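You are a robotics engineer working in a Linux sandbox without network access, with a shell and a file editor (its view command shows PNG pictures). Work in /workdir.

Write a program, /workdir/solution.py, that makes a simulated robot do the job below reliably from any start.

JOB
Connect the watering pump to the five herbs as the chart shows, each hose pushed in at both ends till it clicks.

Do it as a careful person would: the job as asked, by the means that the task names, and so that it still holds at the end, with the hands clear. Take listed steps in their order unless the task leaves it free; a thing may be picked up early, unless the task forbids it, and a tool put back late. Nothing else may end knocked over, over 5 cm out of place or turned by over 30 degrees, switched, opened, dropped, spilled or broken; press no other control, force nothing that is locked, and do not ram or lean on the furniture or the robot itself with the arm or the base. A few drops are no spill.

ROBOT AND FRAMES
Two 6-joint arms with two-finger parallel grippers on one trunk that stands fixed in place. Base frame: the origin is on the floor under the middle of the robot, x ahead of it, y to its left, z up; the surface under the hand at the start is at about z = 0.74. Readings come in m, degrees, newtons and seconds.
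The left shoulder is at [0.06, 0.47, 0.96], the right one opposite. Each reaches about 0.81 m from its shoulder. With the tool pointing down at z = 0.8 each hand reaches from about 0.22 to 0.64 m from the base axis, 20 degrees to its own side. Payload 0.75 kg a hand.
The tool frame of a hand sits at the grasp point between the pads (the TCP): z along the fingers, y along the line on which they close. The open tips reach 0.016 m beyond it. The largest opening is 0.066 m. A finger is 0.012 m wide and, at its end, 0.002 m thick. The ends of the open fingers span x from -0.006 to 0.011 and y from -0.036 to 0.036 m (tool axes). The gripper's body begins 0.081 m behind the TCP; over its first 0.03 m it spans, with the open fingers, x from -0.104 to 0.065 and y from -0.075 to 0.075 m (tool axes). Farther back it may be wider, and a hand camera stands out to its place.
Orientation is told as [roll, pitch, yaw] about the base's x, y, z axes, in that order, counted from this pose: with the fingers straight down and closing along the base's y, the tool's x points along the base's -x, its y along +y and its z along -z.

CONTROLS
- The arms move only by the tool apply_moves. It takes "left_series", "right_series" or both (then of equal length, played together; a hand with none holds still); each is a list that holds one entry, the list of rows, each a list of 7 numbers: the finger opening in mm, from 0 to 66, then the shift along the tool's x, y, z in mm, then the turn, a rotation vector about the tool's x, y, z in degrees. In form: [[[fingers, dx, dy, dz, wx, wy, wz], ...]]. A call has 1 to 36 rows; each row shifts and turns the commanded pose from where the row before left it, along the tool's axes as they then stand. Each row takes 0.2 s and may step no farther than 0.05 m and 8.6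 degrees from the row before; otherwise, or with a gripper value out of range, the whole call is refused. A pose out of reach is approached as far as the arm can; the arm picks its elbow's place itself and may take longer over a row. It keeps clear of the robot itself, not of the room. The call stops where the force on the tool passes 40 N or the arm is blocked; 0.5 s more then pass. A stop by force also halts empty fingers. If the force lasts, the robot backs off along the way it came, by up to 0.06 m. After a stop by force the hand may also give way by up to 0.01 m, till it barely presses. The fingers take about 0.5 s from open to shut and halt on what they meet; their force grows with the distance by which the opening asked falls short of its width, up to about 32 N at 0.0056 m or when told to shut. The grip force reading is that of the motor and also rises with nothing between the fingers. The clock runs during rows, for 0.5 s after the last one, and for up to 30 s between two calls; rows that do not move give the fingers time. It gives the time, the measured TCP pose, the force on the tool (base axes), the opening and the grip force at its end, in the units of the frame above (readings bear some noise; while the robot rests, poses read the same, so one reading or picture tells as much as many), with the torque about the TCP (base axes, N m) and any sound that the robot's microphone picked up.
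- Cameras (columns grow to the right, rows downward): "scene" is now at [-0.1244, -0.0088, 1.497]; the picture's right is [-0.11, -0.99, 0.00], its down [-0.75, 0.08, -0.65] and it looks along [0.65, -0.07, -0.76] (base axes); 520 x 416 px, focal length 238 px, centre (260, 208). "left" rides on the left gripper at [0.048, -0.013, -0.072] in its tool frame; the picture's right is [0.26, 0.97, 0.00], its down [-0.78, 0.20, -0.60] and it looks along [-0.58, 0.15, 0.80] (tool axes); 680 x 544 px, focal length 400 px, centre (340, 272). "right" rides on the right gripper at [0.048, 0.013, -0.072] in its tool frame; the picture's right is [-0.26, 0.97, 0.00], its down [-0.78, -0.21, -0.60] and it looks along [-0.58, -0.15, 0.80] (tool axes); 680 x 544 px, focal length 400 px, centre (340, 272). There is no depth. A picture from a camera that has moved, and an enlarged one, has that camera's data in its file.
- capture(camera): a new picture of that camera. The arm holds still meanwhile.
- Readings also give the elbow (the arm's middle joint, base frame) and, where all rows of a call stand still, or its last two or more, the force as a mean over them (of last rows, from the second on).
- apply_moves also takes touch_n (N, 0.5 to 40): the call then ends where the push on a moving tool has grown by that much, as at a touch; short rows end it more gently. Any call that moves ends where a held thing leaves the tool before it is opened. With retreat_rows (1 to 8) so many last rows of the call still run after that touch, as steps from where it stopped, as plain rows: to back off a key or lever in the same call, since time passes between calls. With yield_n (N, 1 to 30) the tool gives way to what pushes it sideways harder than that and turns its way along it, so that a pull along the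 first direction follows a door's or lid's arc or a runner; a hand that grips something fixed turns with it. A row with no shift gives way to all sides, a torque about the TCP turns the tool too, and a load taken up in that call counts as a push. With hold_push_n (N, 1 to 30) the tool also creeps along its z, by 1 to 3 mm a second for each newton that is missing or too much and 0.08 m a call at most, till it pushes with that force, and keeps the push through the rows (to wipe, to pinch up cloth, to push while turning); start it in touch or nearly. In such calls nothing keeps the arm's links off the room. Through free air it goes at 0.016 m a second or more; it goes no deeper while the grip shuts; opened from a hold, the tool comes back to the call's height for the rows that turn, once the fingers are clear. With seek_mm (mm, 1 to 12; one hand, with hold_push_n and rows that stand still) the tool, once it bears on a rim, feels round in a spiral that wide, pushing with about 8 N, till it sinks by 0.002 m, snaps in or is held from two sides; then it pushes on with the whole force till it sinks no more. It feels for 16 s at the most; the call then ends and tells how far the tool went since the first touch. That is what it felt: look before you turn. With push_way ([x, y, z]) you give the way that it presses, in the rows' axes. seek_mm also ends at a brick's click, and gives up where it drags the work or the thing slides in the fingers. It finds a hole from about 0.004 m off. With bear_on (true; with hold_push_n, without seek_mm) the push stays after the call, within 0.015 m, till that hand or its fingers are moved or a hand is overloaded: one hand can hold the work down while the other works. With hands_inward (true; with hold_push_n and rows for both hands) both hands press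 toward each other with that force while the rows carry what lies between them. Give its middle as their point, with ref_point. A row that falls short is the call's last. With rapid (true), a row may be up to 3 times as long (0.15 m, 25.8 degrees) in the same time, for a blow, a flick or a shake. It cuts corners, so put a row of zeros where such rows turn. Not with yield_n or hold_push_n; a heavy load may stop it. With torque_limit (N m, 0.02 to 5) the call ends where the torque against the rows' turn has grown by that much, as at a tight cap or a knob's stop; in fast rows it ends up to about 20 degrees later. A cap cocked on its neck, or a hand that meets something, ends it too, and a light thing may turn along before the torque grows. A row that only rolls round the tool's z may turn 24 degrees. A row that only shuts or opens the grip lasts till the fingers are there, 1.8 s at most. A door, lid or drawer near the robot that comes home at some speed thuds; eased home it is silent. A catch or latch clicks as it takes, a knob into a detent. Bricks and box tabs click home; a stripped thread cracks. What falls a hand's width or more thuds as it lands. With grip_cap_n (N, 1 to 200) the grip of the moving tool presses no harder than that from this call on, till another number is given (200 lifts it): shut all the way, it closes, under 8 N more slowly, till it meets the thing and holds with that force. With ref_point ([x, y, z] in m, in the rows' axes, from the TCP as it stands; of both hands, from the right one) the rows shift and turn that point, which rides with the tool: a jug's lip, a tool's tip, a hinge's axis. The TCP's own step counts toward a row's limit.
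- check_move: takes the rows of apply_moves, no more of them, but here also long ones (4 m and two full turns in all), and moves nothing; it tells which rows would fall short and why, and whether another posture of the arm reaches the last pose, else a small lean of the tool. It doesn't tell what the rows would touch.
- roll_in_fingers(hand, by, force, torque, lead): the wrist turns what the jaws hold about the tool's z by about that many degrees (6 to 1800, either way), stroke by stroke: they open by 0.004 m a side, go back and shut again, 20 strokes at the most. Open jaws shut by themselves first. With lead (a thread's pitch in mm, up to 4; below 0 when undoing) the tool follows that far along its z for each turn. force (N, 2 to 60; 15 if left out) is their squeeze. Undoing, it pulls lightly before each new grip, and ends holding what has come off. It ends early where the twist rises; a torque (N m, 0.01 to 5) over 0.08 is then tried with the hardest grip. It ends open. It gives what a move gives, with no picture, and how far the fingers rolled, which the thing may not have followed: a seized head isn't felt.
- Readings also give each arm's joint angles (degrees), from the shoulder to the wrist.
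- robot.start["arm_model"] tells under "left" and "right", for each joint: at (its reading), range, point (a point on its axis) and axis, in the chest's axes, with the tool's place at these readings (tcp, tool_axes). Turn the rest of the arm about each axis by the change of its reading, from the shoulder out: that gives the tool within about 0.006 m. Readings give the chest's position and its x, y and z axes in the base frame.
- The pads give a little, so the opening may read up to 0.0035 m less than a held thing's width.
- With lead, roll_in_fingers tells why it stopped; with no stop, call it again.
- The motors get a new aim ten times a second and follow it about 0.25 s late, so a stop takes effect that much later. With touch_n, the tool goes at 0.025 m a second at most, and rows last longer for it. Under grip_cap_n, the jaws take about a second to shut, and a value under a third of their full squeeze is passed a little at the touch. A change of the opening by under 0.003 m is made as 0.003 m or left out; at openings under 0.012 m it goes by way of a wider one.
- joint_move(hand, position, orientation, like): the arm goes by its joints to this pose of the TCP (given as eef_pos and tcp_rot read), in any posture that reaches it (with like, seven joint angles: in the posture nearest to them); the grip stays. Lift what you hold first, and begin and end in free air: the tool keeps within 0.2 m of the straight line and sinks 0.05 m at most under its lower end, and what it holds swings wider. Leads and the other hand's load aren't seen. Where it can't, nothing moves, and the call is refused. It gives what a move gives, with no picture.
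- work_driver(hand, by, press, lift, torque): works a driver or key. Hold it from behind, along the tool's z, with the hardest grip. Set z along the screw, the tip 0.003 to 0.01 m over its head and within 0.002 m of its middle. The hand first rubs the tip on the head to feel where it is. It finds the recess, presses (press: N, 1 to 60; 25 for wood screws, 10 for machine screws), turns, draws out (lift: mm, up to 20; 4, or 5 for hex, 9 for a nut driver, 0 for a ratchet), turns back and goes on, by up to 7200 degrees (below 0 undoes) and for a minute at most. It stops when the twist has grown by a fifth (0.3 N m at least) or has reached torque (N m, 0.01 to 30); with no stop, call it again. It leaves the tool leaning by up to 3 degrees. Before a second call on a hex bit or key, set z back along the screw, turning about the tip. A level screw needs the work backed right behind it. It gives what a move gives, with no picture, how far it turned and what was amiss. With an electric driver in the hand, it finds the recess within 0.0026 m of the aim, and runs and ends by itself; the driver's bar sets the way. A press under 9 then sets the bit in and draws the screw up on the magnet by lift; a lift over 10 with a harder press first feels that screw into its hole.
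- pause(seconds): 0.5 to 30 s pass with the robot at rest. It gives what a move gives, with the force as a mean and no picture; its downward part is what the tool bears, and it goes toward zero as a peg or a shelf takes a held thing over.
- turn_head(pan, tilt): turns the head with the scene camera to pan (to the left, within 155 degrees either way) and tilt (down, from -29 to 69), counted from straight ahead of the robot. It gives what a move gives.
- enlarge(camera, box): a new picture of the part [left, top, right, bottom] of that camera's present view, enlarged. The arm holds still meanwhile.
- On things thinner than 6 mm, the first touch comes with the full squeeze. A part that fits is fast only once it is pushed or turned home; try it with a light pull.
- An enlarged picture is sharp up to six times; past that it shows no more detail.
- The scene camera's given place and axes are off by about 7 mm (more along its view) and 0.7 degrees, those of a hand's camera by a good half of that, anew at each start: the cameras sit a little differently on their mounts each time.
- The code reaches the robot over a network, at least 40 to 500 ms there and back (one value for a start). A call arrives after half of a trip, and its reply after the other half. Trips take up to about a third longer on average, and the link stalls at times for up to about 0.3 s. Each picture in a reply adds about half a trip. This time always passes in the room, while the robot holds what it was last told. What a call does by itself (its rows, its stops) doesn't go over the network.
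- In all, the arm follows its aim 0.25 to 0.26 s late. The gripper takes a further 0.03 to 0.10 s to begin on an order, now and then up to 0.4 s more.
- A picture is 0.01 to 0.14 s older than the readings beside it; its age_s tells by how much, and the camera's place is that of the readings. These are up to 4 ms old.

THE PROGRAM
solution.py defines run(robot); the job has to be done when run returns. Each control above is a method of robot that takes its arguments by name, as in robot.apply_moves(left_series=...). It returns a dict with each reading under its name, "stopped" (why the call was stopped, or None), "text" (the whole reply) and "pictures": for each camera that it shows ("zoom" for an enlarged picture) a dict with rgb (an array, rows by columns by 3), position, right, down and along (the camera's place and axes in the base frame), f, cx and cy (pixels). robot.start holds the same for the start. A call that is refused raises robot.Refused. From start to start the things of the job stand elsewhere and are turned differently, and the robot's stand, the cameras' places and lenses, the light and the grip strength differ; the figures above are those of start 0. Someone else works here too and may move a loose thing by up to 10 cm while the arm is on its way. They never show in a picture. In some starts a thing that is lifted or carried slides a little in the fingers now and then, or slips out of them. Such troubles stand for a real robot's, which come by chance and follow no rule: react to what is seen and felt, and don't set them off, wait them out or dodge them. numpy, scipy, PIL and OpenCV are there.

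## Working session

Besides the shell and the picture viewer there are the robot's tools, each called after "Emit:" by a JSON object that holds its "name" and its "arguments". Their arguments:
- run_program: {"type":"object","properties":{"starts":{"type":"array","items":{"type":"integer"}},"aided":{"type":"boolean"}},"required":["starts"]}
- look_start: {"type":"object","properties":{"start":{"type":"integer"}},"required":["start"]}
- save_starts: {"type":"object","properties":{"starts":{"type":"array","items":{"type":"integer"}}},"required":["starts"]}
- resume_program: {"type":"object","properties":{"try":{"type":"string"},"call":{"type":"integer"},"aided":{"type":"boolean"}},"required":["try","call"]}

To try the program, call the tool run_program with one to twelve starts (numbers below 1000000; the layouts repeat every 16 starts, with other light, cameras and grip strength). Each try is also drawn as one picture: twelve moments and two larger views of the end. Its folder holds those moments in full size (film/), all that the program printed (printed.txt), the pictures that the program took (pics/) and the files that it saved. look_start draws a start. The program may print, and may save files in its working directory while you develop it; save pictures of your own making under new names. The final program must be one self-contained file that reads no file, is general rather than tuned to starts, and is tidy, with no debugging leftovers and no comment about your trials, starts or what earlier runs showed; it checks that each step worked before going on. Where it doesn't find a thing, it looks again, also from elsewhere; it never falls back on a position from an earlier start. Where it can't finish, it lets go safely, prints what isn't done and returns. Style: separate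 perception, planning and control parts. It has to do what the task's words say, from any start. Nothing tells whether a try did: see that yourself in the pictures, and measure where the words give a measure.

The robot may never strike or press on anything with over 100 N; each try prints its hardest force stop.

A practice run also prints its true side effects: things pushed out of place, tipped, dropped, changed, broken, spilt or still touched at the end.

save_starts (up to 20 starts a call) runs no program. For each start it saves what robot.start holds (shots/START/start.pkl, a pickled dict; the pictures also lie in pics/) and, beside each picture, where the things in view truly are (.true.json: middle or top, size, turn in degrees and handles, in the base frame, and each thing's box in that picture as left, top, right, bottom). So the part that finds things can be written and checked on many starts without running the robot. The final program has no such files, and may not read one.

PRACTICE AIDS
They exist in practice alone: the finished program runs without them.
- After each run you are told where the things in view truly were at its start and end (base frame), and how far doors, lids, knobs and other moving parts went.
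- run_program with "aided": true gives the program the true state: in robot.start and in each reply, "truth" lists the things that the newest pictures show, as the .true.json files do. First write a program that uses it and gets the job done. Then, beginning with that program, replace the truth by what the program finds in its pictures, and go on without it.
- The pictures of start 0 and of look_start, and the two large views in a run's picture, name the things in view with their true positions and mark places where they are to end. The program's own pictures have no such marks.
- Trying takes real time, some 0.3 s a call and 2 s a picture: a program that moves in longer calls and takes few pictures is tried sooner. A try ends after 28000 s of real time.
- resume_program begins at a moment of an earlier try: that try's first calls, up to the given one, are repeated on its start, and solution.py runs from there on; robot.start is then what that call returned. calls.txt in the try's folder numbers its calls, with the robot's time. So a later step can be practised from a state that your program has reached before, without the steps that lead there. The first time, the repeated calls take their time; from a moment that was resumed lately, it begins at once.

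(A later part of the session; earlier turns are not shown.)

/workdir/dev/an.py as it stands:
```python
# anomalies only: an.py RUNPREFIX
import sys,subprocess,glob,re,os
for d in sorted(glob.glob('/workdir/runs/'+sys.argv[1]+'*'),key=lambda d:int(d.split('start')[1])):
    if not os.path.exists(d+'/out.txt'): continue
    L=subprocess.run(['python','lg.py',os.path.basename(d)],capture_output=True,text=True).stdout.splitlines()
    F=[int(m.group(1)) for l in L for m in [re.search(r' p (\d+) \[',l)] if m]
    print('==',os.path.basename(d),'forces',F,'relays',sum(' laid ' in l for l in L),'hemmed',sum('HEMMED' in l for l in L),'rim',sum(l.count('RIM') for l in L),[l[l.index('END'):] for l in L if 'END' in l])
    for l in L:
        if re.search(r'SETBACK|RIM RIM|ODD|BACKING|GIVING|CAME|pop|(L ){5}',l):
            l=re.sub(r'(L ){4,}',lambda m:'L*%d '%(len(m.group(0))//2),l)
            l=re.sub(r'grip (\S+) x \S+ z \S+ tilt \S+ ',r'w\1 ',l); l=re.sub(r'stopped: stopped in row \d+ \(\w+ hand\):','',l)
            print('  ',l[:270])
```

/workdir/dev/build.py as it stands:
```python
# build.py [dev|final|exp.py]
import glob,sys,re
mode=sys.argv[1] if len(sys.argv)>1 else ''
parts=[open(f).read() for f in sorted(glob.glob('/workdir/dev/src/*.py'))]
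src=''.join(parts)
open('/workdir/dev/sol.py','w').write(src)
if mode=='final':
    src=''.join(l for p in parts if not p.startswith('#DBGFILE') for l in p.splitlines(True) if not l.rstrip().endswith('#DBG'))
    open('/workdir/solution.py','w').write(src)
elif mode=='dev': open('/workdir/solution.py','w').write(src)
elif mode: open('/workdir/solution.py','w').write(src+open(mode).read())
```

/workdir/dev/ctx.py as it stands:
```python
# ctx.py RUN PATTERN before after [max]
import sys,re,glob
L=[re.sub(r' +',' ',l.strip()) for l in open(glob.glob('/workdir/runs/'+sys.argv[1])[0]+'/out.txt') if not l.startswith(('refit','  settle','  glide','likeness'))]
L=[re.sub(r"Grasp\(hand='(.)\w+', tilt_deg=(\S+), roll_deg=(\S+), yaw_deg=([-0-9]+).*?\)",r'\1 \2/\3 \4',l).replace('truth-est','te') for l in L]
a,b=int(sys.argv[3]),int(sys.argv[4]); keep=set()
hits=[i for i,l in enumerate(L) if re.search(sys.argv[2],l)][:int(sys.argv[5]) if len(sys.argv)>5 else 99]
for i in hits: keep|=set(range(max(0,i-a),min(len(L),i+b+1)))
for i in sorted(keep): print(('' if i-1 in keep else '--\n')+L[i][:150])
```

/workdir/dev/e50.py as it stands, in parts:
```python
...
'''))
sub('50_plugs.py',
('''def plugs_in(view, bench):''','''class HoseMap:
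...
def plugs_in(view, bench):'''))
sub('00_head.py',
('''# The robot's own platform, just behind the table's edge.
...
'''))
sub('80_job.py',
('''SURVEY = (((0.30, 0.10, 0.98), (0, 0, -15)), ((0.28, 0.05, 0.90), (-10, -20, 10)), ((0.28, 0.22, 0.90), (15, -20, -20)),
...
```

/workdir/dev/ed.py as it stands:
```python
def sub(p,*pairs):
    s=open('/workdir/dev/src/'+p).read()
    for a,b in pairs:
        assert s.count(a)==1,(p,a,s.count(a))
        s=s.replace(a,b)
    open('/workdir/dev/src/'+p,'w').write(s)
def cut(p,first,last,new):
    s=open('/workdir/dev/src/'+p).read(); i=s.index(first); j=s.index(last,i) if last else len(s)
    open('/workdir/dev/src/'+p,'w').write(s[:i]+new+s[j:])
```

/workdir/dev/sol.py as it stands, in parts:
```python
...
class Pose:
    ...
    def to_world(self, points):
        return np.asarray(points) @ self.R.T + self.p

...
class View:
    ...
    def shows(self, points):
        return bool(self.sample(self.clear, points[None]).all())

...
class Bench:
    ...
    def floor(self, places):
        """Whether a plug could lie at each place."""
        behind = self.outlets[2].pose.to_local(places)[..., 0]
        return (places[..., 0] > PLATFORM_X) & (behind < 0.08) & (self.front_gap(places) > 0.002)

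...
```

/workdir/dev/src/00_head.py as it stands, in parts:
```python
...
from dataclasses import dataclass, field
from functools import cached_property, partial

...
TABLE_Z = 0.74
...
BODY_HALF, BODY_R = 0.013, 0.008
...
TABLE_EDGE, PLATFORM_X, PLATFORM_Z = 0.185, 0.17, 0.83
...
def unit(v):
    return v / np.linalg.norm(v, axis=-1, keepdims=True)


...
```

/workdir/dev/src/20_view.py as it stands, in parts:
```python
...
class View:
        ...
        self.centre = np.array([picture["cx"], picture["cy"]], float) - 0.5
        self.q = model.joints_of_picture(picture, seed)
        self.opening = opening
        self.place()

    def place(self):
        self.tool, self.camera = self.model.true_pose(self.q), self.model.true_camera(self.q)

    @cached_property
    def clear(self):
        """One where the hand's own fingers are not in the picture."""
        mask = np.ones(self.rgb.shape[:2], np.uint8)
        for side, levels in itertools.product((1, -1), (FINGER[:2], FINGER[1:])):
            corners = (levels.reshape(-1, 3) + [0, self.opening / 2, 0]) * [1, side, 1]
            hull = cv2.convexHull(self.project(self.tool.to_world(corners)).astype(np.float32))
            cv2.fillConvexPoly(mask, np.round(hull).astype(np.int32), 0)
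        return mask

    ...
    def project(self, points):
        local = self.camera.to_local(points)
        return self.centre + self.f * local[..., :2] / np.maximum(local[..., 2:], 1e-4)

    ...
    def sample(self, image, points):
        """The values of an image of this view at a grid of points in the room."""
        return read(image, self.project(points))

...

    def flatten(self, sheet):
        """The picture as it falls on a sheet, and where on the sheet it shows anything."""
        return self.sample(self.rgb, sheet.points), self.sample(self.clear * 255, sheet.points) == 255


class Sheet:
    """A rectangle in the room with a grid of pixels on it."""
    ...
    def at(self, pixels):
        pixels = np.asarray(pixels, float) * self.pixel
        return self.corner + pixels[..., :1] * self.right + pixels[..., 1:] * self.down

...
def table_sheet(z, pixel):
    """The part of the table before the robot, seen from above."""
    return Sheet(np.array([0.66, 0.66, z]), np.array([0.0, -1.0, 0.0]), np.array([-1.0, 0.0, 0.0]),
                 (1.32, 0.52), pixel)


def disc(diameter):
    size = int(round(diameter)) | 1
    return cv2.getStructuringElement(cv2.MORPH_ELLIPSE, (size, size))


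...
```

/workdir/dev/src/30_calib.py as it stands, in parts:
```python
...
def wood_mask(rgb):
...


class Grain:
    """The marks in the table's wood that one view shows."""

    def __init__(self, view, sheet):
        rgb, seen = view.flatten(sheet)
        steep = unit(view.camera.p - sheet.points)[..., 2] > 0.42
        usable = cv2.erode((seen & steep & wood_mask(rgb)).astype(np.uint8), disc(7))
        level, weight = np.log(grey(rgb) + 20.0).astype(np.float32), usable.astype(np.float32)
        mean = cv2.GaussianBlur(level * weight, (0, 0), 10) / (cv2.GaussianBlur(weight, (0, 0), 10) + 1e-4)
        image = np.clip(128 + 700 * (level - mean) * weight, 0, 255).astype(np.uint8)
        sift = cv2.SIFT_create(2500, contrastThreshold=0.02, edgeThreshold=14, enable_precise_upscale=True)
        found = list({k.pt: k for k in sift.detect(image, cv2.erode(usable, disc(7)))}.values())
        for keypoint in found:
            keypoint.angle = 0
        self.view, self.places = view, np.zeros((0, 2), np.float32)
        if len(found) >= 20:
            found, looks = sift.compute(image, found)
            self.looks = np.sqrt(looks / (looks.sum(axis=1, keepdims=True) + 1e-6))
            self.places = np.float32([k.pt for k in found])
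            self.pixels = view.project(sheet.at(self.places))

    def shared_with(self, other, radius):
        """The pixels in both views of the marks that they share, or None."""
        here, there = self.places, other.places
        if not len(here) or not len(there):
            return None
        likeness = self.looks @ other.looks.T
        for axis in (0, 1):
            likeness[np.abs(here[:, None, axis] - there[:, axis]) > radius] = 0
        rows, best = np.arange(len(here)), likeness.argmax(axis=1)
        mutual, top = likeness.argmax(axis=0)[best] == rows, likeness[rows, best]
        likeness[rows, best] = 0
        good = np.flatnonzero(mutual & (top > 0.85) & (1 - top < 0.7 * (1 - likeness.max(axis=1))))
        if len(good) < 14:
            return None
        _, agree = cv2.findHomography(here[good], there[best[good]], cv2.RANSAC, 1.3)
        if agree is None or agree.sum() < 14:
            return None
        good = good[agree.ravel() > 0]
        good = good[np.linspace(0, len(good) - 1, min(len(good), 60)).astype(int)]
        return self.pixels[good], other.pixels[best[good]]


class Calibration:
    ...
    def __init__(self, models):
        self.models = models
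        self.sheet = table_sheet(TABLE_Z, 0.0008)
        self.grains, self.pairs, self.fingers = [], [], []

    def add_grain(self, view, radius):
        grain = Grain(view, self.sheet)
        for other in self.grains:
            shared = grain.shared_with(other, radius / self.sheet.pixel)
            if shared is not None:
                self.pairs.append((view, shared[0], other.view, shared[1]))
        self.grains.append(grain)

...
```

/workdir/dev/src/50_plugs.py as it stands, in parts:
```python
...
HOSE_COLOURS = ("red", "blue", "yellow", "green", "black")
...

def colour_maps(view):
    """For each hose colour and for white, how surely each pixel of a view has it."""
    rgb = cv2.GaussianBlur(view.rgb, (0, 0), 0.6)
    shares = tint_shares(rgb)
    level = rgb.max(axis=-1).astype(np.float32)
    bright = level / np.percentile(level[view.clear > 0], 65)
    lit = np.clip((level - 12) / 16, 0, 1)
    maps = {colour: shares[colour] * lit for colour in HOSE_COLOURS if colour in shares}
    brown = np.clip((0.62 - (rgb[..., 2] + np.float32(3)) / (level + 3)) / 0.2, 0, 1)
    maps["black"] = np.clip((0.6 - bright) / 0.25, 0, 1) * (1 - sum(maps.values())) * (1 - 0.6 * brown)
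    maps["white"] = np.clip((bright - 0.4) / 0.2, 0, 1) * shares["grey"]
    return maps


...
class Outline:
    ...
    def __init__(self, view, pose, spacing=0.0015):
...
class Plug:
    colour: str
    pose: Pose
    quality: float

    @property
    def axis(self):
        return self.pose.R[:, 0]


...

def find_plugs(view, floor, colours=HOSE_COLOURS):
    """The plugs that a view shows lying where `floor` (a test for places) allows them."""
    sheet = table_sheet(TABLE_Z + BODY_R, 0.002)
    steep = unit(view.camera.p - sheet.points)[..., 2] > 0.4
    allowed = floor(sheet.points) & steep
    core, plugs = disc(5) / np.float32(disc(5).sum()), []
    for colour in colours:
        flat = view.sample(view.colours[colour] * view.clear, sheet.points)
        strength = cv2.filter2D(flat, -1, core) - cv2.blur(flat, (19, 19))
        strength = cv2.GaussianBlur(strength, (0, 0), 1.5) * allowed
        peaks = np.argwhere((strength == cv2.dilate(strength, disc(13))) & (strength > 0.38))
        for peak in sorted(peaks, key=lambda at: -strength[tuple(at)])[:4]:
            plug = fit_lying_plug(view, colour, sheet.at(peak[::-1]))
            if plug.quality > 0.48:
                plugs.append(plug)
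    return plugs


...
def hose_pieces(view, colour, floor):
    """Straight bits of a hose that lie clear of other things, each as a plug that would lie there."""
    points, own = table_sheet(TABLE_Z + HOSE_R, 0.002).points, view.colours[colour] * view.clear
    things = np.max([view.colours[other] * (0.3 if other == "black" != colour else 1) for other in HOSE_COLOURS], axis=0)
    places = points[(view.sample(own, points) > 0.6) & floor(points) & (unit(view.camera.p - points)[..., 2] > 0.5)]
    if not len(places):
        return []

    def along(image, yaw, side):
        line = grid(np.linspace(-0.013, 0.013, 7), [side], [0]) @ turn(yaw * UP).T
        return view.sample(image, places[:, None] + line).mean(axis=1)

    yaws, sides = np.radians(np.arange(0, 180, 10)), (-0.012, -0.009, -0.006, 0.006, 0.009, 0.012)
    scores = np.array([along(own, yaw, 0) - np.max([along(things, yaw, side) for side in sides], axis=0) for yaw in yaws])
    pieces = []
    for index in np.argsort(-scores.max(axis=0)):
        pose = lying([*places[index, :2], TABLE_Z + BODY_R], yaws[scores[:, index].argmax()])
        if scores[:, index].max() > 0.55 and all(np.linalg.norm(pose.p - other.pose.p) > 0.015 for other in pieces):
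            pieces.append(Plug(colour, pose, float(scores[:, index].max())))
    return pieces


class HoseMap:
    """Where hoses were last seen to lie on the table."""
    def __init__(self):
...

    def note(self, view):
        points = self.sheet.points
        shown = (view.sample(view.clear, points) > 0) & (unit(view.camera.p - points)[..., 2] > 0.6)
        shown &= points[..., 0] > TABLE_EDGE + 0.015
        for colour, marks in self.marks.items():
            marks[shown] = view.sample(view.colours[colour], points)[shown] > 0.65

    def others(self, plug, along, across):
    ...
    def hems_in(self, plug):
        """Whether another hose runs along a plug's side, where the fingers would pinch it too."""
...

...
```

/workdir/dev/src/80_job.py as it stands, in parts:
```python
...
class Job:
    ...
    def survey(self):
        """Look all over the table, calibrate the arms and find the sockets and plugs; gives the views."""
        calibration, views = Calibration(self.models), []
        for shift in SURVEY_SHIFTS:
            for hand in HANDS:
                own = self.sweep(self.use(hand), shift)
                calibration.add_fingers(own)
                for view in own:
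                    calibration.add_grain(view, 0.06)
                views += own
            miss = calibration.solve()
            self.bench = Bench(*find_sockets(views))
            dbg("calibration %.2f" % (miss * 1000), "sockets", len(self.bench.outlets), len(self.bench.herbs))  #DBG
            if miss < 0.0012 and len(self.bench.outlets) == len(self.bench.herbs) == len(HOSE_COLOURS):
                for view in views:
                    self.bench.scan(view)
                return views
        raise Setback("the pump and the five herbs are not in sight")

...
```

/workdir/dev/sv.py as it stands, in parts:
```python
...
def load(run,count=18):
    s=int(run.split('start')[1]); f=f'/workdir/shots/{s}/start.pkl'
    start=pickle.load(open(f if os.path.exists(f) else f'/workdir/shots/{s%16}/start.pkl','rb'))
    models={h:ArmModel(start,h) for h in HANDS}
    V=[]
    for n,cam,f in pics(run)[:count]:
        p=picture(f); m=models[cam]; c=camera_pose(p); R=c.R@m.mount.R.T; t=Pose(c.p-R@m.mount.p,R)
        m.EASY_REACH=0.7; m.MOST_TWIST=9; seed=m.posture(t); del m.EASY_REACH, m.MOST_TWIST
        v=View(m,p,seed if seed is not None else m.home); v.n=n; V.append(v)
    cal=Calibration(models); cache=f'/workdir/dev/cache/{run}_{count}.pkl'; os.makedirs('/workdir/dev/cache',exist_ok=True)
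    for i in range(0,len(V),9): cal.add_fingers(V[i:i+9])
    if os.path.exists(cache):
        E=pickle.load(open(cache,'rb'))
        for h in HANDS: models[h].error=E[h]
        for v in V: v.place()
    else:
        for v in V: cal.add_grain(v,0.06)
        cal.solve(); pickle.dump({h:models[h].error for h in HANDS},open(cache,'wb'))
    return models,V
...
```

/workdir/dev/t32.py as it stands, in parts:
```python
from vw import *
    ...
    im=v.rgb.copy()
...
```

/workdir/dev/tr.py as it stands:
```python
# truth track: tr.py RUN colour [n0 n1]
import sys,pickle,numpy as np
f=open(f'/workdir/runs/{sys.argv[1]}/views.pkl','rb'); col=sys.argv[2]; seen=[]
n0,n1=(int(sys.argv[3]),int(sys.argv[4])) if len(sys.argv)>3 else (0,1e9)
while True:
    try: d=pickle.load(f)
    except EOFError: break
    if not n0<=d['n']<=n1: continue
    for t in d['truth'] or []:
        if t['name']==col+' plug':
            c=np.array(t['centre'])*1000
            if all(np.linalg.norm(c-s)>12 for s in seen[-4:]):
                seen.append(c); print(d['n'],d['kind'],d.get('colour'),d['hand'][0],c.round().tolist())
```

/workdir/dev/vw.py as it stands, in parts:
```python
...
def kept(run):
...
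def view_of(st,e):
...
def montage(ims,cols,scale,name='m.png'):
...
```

```bash
cd /workdir/dev; python - <<'E'
from ed import *
sub('00_head.py',('import cached_property, partial','import cached_property, lru_cache, partial'))
sub('20_view.py',
('''    @cached_property
    def colours(self):''','''    @property
    def colours(self):'''),
('''    def flatten(self, sheet):''','''    def overlooks(self, points, steepness):
        """Which of a grid of points it shows from at least so steeply above (the sine of the angle)."""
        return (self.sample(self.clear, points) > 0) & (unit(self.camera.p - points)[..., 2] > steepness)

    def flatten(self, sheet):'''),
('''def disc(diameter):''','''def table_in_view(view, z, pixel, steepness):
    """As much of the table as holds all that a view overlooks."""
    coarse = table_sheet(z, 0.01)
    box = np.array(cv2.boundingRect(view.overlooks(coarse.points, steepness).astype(np.uint8)))
    return Sheet(coarse.at(box[:2] - 1), coarse.right, coarse.down, (box[2:] + 2) * coarse.pixel, pixel)


def disc(diameter):'''))
sub('30_calib.py',
('''    def __init__(self, view, sheet):
        rgb, seen = view.flatten(sheet)
        steep = unit(view.camera.p - sheet.points)[..., 2] > 0.42
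        usable = cv2.erode((seen & steep & wood_mask(rgb)).astype(np.uint8), disc(7))
''','''    def __init__(self, view):
        sheet = table_in_view(view, TABLE_Z, 0.0008, 0.42)
        rgb = view.sample(view.rgb, sheet.points)
        usable = cv2.erode((view.overlooks(sheet.points, 0.42) & wood_mask(rgb)).astype(np.uint8), disc(7))
'''),
('''            self.places = np.float32([k.pt for k in found])
            self.pixels = view.project(sheet.at(self.places))

    def shared_with(self, other, radius):
        """The pixels in both views of the marks that they share, or None."""
''','''            points = sheet.at([k.pt for k in found])
            self.places, self.pixels = points[:, :2].astype(np.float32), view.project(points)

    def shared_with(self, other):
        """The pixels in both views of the marks that they share, or None."""
'''),
('there[:, axis]) > radius] = 0','there[:, axis]) > 0.06] = 0'),
('cv2.RANSAC, 1.3)','cv2.RANSAC, 0.001)'),
('''        self.sheet = table_sheet(TABLE_Z, 0.0008)
''',''),
('''    def add_grain(self, view, radius):
        grain = Grain(view, self.sheet)
        for other in self.grains:
            shared = grain.shared_with(other, radius / self.sheet.pixel)
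''','''    def add_grain(self, view):
        grain = Grain(view)
        for other in self.grains:
            shared = grain.shared_with(other)
'''))
sub('80_job.py',('add_grain(view, 0.06)','add_grain(view)'))
sub('50_plugs.py',
('''def colour_maps(view):''','''@lru_cache(maxsize=3)
def colour_maps(view):'''),
('''    sheet = table_sheet(TABLE_Z + BODY_R, 0.002)
    steep = unit(view.camera.p - sheet.points)[..., 2] > 0.4
    allowed = floor(sheet.points) & steep
''','''    sheet = table_in_view(view, TABLE_Z + BODY_R, 0.002, 0.4)
    allowed = floor(sheet.points) & view.overlooks(sheet.points, 0.4)
'''),
('''def find_plugs(view, floor, colours=HOSE_COLOURS):''','''def find_plugs(view, floor):'''),
('''    for colour in colours:
        flat''','''    for colour in HOSE_COLOURS:
        flat'''),
('''& floor(points) & (unit(view.camera.p - points)[..., 2] > 0.5)]''','''& floor(points) & view.overlooks(points, 0.5)]'''),
('''        shown = (view.sample(view.clear, points) > 0) & (unit(view.camera.p - points)[..., 2] > 0.6)
        shown &= points[..., 0] > TABLE_EDGE + 0.015
''','''        shown = view.overlooks(points, 0.6) & (points[..., 0] > TABLE_EDGE + 0.015)
'''))
E
sed -i 's/add_grain(v,0.06)/add_grain(v)/' sv.py; python build.py dev; python t52.py; python an.py 034 | cut -c1-240
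```

```text
import peak 92 MB now 92 MB cpu 0.6
fingers peak 142 MB now 132 MB cpu 0.9
fingers peak 149 MB now 139 MB cpu 1.0
grain peak 306 MB now 291 MB cpu 19.6
0.0004498698864077505 116
solve peak 306 MB now 293 MB cpu 24.6
sockets peak 306 MB now 291 MB cpu 26.1
5 [[479.1, 345.0, 780.0], [479.1, 244.8, 780.0], [478.9, -145.5, 780.0], [479.1, -245.5, 780.0], [479.0, -345.6, 780.0]]
scan peak 306 MB now 291 MB cpu 32.0
10
signs peak 306 MB now 292 MB cpu 32.1
== 034_start24 forces [16, 20, 23, 20, 16, 16, 16, 16, 11, 11] relays 8 hemmed 2 rim 1 ['END 1030.7 0']
== 034_start31 forces [16, 20, 23, 16, 11, 16, 20, 11, 16, 20] relays 7 hemmed 1 rim 1 ['END 1033.6 0']
   L*5 PLAN t501.3 black y-37 (361,-180) r 27/0 0  SETBACK the black plug does not lie where it lay
   L*4 PLAN t529.0 black y-37 (361,-180) r 27/0 0  SETBACK the black plug does not lie where it lay
   L*4 PLAN t554.7 black y-37 (361,-180) r 27/0 0  SETBACK the black plug does not lie where it lay
== 034_start1602 forces [20, 23, 26, 11, 16, 20, 16, 11, 16, 5] relays 1 hemmed 0 rim 0 ['END 712.5 0']
== 034_start1603 forces [23, 26, 20, 20, 20, 16, 11, 11, 16, 16] relays 3 hemmed 0 rim 4 ['END 1013.3 0']
   L PLAN t229.4 black y-37 (439,-278) r 27/18 0 w0.0156 roll 0 cost 0.0 RIM RIM RIM e[5.7 -0.2 -0.5] IS black [-2.5 1 0] q 0.76 IS black [-3 0 0] q 0.66 IS black [-1.5 1 0] q 0.82 w0.0158 S366.2 snap p 26 [15.1 -0.2 -1.4] h(2.1 10.9 27.5 q
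== 034_start1604 forces [26, 16, 16, 11, 11, 16, 29, 11, 11, 20] relays 5 hemmed 0 rim 1 ['END 1056.6 0']
== 034_start1605 forces [16, 23, 23, 16, 16, 16, 16, 20, 11, 11] relays 2 hemmed 1 rim 1 ['END 840.2 0']
== 034_start1606 forces [11, 11, 29, 11, 11, 20, 20, 23, 16, 16] relays 1 hemmed 0 rim 2 ['END 718.9 0']
   L PLAN t126.3 red y173 (437,371) l 27/-18 0 w0.0156 roll 0 cost 0.0 RIM RIM e[7.7 0.1 -1.3] S189.1 snap p 11 [13.5 0 -1.7] h(4.3 15.5 26.6 q0.27 #11) DONE red t 196.2
== 034_start1607 forces [23, 16, 16, 23, 16, 16, 20, 11, 16, 11] relays 3 hemmed 1 rim 0 ['END 807.7 0']
== 034_start1608 forces [] relays 0 hemmed 0 rim 0 []
== 034_start1609 forces [] relays 0 hemmed 0 rim 0 []
== 034_start1612 forces [] relays 0 hemmed 0 rim 0 []
== 034_start1615 forces [11, 20, 16, 26, 20, 20, 16, 11, 23, 11] relays 5 hemmed 0 rim 2 ['END 1267.1 0']
   L PLAN t362.4 black y-37 (371,-376) r 27/0 0  SETBACK the right hand does not get down there
   L*6 PLAN t899.6 green y-74 (178,296) None  SETBACK the green plug cannot be reached
   pinch 0.0026 L*4 PLAN t960.0 green y-74 (189,214) None  SETBACK the green plug cannot be reached
   L PLAN t1037.2 green y-74 (300,182) l 0/0 180  SETBACK the left hand does not get down there
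```

```bash
cd /workdir/dev; python tr.py 034_start1615 green | head -12; python lg.py 034_start1615 660 1100 | cut -c1-200; python ctx.py 034_start31 "does not lie" 3 0 2 | cut -c1-200;  python tr.py 034_start31 black | head; grep -n "pick sees None" /workdir/runs/034_start31/out.txt
```

```text
1 chart None r [245.0, -339.0, 748.0]
11 hover red l [199.0, 216.0, 748.0]
58 held blue r [243.0, -300.0, 755.0]
59 held blue r [335.0, -185.0, 751.0]
69 locate green l [183.0, 300.0, 748.0]
76 locate green l [334.0, -275.0, 749.0]
77 locate green l [192.0, 218.0, 748.0]
81 locate green l [285.0, 192.0, 748.0]
81 locate green l [332.0, -323.0, 748.0]
84 held green l [289.0, 190.0, 821.0]
85 locate green l [303.0, 184.0, 749.0]
91 held green l [313.0, 174.0, 817.0]
L PLAN t610.1 black y-37 (347,-353) r 27/0 0 grip 0.0148 x 4.5 z 10.6 tilt 27.0 roll 0 cost 0.4 e[4.5 -0.3 -0.5] S653.4 snap p 20 [13.2 -0.7 -0.5] h(4.7 10.6 27.0 q0.43 #48) DONE black t 662.1
L PLAN t673.4 black y193 (422,241) l 27/-10 0 grip 0.0151 x 3.8 z 12.5 tilt 27.0 roll 0 cost 0.0 e[5.4 0.2 -0.8] S723.5 snap p 20 [12.8 0.2 -1.1] h(3.3 14.0 27.6 q0.35 #54) DONE black t 732.3
L PLAN t748.3 blue y34 (220,-216) r 27/-18 0 grip 0.0151 x 3.7 z 14.0 tilt 27.0 roll 16 cost 3.0 e[5.9 0.8 0.4] S795.9 snap p 16 [12.6 0.7 0.3] h(1.4 10.0 25.7 q0.32 #60) DONE blue t 804.5
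L PLAN t816.3 blue y293 (347,395) l 27/0 0 grip 0.0148 x 4.9 z 11.4 tilt 27.0 roll 8 cost 0.6 e[5 -0.1 -0.1] S859.4 snap p 11 [12.1 0.4 -0.3] h(5.6 11.4 26.7 q0.25 #66) DONE blue t 868.0
 ASIDE green [240.4 -339.6 748]
L L L L L L PLAN t899.6 green y-74 (178,296) None  SETBACK the green plug cannot be reached
 TUG green [178.4 296.4 748] [192 120 748] [104.1 -52.9 0] Grasp(hand='left', tilt_deg=12, roll_deg=22, yaw_deg=0, along=0.0, depth
pinch 0.0026 L L L L PLAN t960.0 green y-74 (189,214) None  SETBACK the green plug cannot be reached
 TUG green [189 214.4 748] [234 152 748] [102.2 -18.7 0] Grasp(hand='left', tilt_deg=12, roll_deg=22, yaw_deg=180, along=0.0, depth
pinch 0.0031 L PLAN t1002.8 green y-74 (281,189) l 0/0 180 grip 0.0148 x 1.7 z 9.8 tilt 180.0 roll -32 cost inf h(2.1 9.9 179.6 q0.27 #84) laid [306.1 173.5 748.6]
L PLAN t1037.2 green y-74 (300,182) l 0/0 180  SETBACK the left hand does not get down there
L PLAN t1064.4 green y-74 (300,182) l -12/0 180 grip 0.0148 x 5.0 z 14.4 tilt 168.0 roll -24 cost 6.7 h(5.4 13.5 161.7 q0.26 #91) laid [331.8 147.5 750.4]
--
sag [0.19, -0.25, 0.23, 0.03, -0.12, 0.35] 0.027
pick sees [ 0.3 -0.7 0. ] | te [4.7 1.7 3. ] tilt 74 #46
pick sees None | te [4.7 1.7 3. ] tilt 74 #47
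SETBACK the black plug does not lie where it lay
--
PLAN black [475.9 -37.7 780. ] [ 361. -180.4 748. ] r 27/0 0 t 529.0
sag [0.14, -0.33, 0.24, -0.14, -0.15, 0.23] 0.027
pick sees None | te [5. 1.4 3. ] tilt 74 #52
SETBACK the black plug does not lie where it lay
1 chart None r [417.0, 179.0, 748.0]
4 locate red r [375.0, -375.0, 748.0]
25 held black r [419.0, 198.0, 748.0]
25 held black r [378.0, -345.0, 809.0]
26 locate yellow r [367.0, -345.0, 748.0]
41 locate black r [433.0, 244.0, 748.0]
41 locate black r [366.0, -179.0, 751.0]
64 held black r [343.0, -162.0, 814.0]
65 held black r [427.0, -33.0, 782.0]
68 held black r [439.0, -32.0, 785.0]
268:pick sees None | truth-est [4.7 1.7 3. ] tilt 74 #47
281:pick sees None | truth-est [5.  1.4 3. ] tilt 74 #52
296:pick sees None | truth-est [5.3 1.7 3. ] tilt 74 #58
```

```bash
cd /workdir/dev; awk '/PLAN black.*t 229/{p=1} p{print} /in socket/{if(p)exit}' /workdir/runs/034_start1603/out.txt | grep -v "sag\|settle\|refit" | cut -c1-110 | awk '/glide/{g=$0;next} {if(g)print g; g=""; print}' | sed -n 5,70p
```

```text
grip 0.0156 x 2.7 z 14.3 tilt 27.0
held x 2.6 z 15.9 tilt 27.9 q 0.30 w 0.0156 | truth-est [0.  1.7 1.4] tilt 90 #14
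roll 0 cost 0.0
  glide [-35.8  11.6   2.2]
held x 2.4 z 16.2 tilt 27.6 q 0.29 w 0.0156 | truth-est [-0.4  2.2  1.7] tilt 91 #15
sight [ 0.  -0.2  0. ] fused [ 0.  -0.1  0. ]
  glide [-16.7   1.5  -1.2]
held x 2.4 z 16.2 tilt 27.7 q 0.29 w 0.0156 | truth-est [-0.8  1.8  1.6] tilt 90 #16
sight [ 0.  -0.1  0.3] fused [ 0.2 -0.1  0.1]
  glide [-1.6  0.3 -0.2]
  enter [ 0.1  1.9 -0.1] [-5.3, -5.9, 1.8]
  enter [1.8 1.8 0.5] [-9.0, -7.6, 2.6]
  enter [1.9 1.9 0.5] [-13.7, -8.5, 4.1]
RIM
  glide [-35.    6.8   0.2]
held x 2.3 z 16.3 tilt 27.5 q 0.29 w 0.0156 | truth-est [-0.6  2.5  1. ] tilt 91 #17
sight [ 0.2 -0.2  0.2] fused [ 0.2 -0.2  0.1]
  glide [-16.4   2.2  -0.4]
held x 2.4 z 16.3 tilt 27.5 q 0.29 w 0.0156 | truth-est [-0.9  2.4  0.9] tilt 91 #18
sight [ 0.2 -0.2  0.2] fused [ 0.2 -0.2  0.1]
  glide [-2.5 -0.   0.4]
  enter [0.7 1.1 0.7] [-5.5, -5.9, 2.0]
  enter [1.5 0.9 0.5] [-9.5, -7.1, 2.0]
  enter [1.6 1.3 0. ] [-16.2, -9.7, 3.6]
RIM
  glide [-35.4   8.2   0.5]
held x 2.3 z 16.3 tilt 27.3 q 0.30 w 0.0156 | truth-est [-0.3  1.8  1.7] tilt 91 #19
sight [ 0.2 -0.4 -0. ] fused [ 0.1 -0.3  0.1]
  glide [-17.    2.3  -0.6]
held x 2.4 z 16.2 tilt 27.7 q 0.29 w 0.0156 | truth-est [-0.4  2.4  1.2] tilt 91 #20
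sight [ 0.1 -0.3  0.1] fused [ 0.1 -0.3  0.1]
  glide [-3.   0.7  0.6]
  enter [ 1.  -0.8  0. ] [-4.7, -6.2, 2.1]
  enter [ 1.8 -1.1 -0.3] [-7.3, -5.7, 2.7]
  enter [ 2.  -0.7 -0.6] [-10.8, -2.3, 3.3]
RIM
  glide [-35.2   8.3   0.9]
held x 2.3 z 16.3 tilt 27.2 q 0.29 w 0.0156 | truth-est [-0.4  2.4  1.5] tilt 91 #21
sight [ 0.1 -0.1 -0.1] fused [ 0.1 -0.2  0. ]
  glide [-16.6   2.3  -0.5]
held x 2.3 z 16.3 tilt 27.4 q 0.29 w 0.0156 | truth-est [-1.1  1.5  1.5] tilt 90 #22
sight [ 0.1 -0.2  0.2] fused [ 0.2 -0.2  0.1]
  glide [-3.2 -0.1 -0.1]
  enter [0.6 0.9 0.2] [-4.9, -7.3, 0.9]
  enter [ 4.1 -0.3 -0.4] [-5.3, -3.1, 0.6]
  enter [ 5.7 -0.2 -0.5] [-10.0, -5.1, 2.9]
  push 5 [ 8.5 -0.2 -0.4] [-14.6, -10.8, 4.4]
  push 11 [ 9.4 -0.2 -0.4] [-17.5, -7.0, 4.6]
  push 16 [ 9.9 -0.3 -0.5] [-22.7, -9.1, 1.1]
  push 20 [10.6 -0.1 -0.6] [-21.6, -5.0, 2.0]
  push 23 [10.9 -0.1 -0.5] [-25.7, -10.2, -0.8]
  push 26 [11.3 -0.1 -0.6] [-29.6, -14.4, -0.8]
  push 29 [11.5  0.  -0.6] [-33.9, -18.3, -1.7]
  relaxed [10.9  0.  -0.1] [-2.7, -6.5, -4.9]
  in socket black [-2.5  1.   0. ] q 0.76
```

```bash
cd /workdir/dev; python t32.py 3 0.62 034_start31:45,47,61 034_start1615:55,58,59
```

```text
(no output)
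```

View /workdir/dev/m.png

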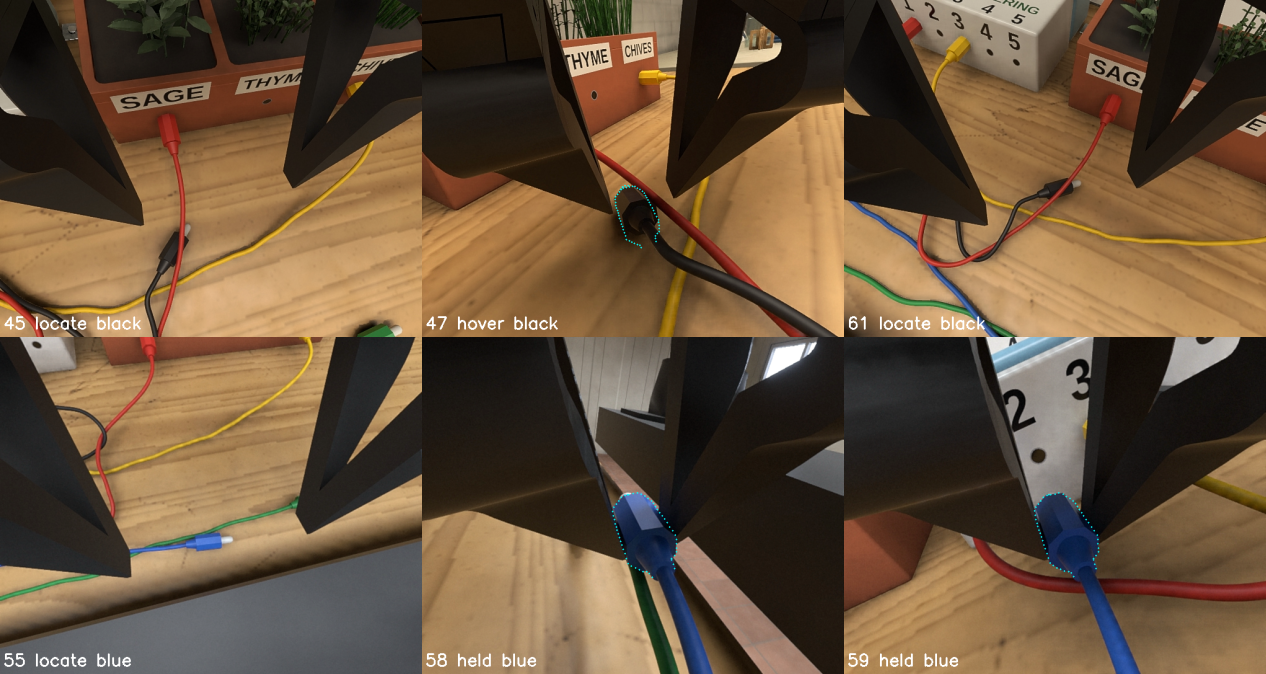

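```bash
cd /workdir/dev; python - <<'E'
from ed import *
sub('50_plugs.py',
('''    def note(self, view):
        points = self.sheet.points
''','''    def note(self, view):
        """Add what a view shows. A mark goes only where the table is seen bare, for one thing may hide another."""
        points = self.sheet.points
'''),
('''        for colour, marks in self.marks.items():
            marks[shown] = view.sample(view.colours[colour], points)[shown] > 0.65
''','''        shares = {colour: view.sample(view.colours[colour], points) for colour in self.marks}
        bare = sum(shares.values()) < 0.4
        for colour, marks in self.marks.items():
            marks[shown & bare] = 0
            marks[shown & (shares[colour] > 0.65)] = 1
'''))
E
python build.py dev; sed -i 's/for i in range(0,len(V),9): cal.add_fingers(V\[i:i+9\])/k=9 if count%9==0 else 11\n    for i in range(0,len(V),k): cal.add_fingers(V[i:i+k])/' sv.py; cat > t53.py <<'E'
import sv
from vw import *
sol.dbg=lambda *a: None
ims=[]
for RUN in sys.argv[1:]:
    models,V=sv.load(RUN,22); H=HoseMap()
    for v in V: H.note(v)
    st,K=kept(RUN); c=0
    for n,e in K.items():
        if e['kind']=='locate':
            v=view_of(st,e); H.note(v)
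            if n+1 in K and K[n+1]['kind']=='hover':
                pose=Pose(*K[n+1]['plug']); p=Plug(e['colour'],pose,1); c+=1
                if H.hems_in(p):
                    sh=Sheet(pose.to_world([0.04,0.04,-0.005]),-pose.R[:,1],-pose.R[:,0],(0.08,0.08),0.0005); im=v.flatten(sh)[0]
                    im=np.clip(im*(120/np.median(im[im.sum(-1)>0])),0,255).astype(np.uint8).copy(); cv2.putText(im,'%s:%d'%(RUN[9:],n),(2,12),0,0.42,(255,255,255),1)
                    ims.append(im)
    print(RUN,c,len(ims))
montage(ims,8,1)
E
python t53.py 034_start1615 034_start31 034_start24 034_start1602 034_start1603 034_start1604 034_start1605 034_start1606 034_start1607
```

```text
034_start1615 17 1
034_start31 20 5
034_start24 18 9
034_start1602 11 10
034_start1603 13 10
034_start1604 15 12
034_start1605 12 15
034_start1606 11 16
034_start1607 13 18
```

View /workdir/dev/m.png

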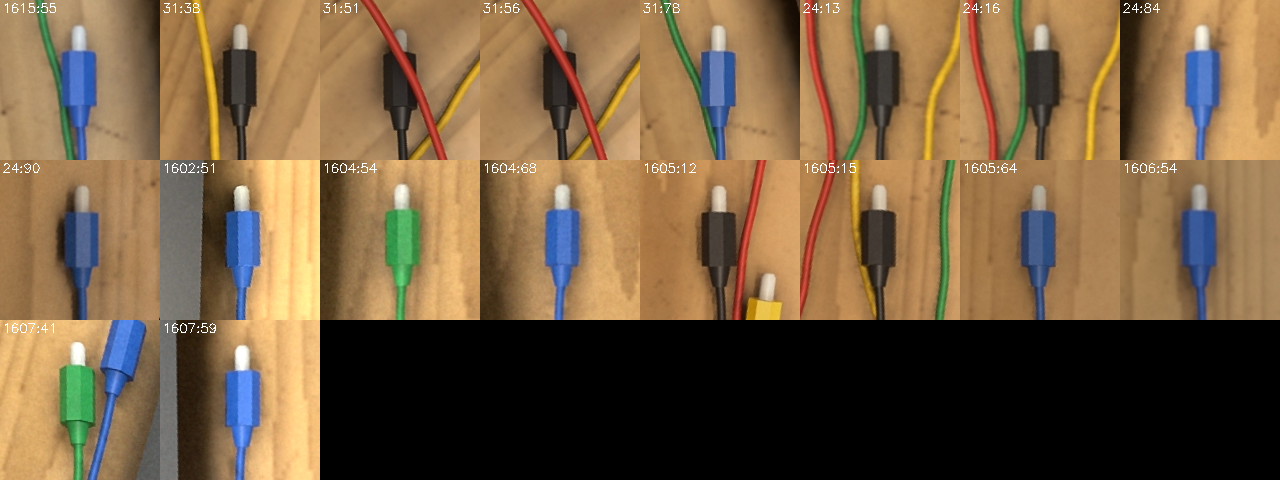

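```bash
cd /workdir/dev; ls; wc -l src/*; cat build.py; cat t53.py
```

```text
an.py
base.py
build.py
cache
cal0.pkl
cal1.pkl
cam.py
common.py
ctx.py
data.py
e1.py
e2.py
e50.py
ed.py
errfit.py
errfit2.py
errfit3.py
errfit4.py
exp_fing.py
exp_len.py
exp_probe.py
exp_tug.py
explib.py
held017_0.pkl
heldlib.py
kin.py
layouts.pkl
lg.py
m.png
m0.png
m2.png
mkexp.py
mont.py
ortho.py
sfm.py
sheet.py
sol.py
src
src_bak1
src_bak2
src_bak3
src_bak4
sv.py
t1.py
t10.py
t11.py
t12.py
t13.py
t14.py
t2.py
t20.py
t21.py
t22.py
t23.py
t24.py
t25.py
t26.py
t27.py
t3.py
t30.py
t31.py
t32.py
t33.out
t33.py
t34.py
t35.py
t36.py
t37.py
t38.py
t39.py
t4.py
t40.py
t41.py
t42.py
t43.py
t44.pkl
t44.py
t45.py
t46.pkl
t46.py
t47.py
t48.py
t49.py
t5.py
t50.py
t51.py
t52.py
t53.py
t6.py
t7.py
t8.py
t9.py
t_calib.py
t_finger.py
tr.py
vw.py
   138 src/00_head.py
   143 src/10_model.py
   116 src/20_view.py
   124 src/30_calib.py
   123 src/40_sockets.py
   308 src/50_plugs.py
   111 src/55_chart.py
   390 src/60_plan.py
   169 src/70_control.py
   538 src/80_job.py
    46 src/99_dbg.py
  2206 total
# build.py [dev|final|exp.py]
import glob,sys,re
mode=sys.argv[1] if len(sys.argv)>1 else ''
parts=[open(f).read() for f in sorted(glob.glob('/workdir/dev/src/*.py'))]
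src=''.join(parts)
open('/workdir/dev/sol.py','w').write(src)
if mode=='final':
    src=''.join(l for p in parts if not p.startswith('#DBGFILE') for l in p.splitlines(True) if not l.rstrip().endswith('#DBG'))
    open('/workdir/solution.py','w').write(src)
elif mode=='dev': open('/workdir/solution.py','w').write(src)
elif mode: open('/workdir/solution.py','w').write(src+open(mode).read())
import sv
from vw import *
sol.dbg=lambda *a: None
ims=[]
for RUN in sys.argv[1:]:
    models,V=sv.load(RUN,22); H=HoseMap()
    for v in V: H.note(v)
    st,K=kept(RUN); c=0
    for n,e in K.items():
        if e['kind']=='locate':
            v=view_of(st,e); H.note(v)
            if n+1 in K and K[n+1]['kind']=='hover':
                pose=Pose(*K[n+1]['plug']); p=Plug(e['colour'],pose,1); c+=1
                if H.hems_in(p):
                    sh=Sheet(pose.to_world([0.04,0.04,-0.005]),-pose.R[:,1],-pose.R[:,0],(0.08,0.08),0.0005); im=v.flatten(sh)[0]
                    im=np.clip(im*(120/np.median(im[im.sum(-1)>0])),0,255).astype(np.uint8).copy(); cv2.putText(im,'%s:%d'%(RUN[9:],n),(2,12),0,0.42,(255,255,255),1)
                    ims.append(im)
    print(RUN,c,len(ims))
montage(ims,8,1)
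```

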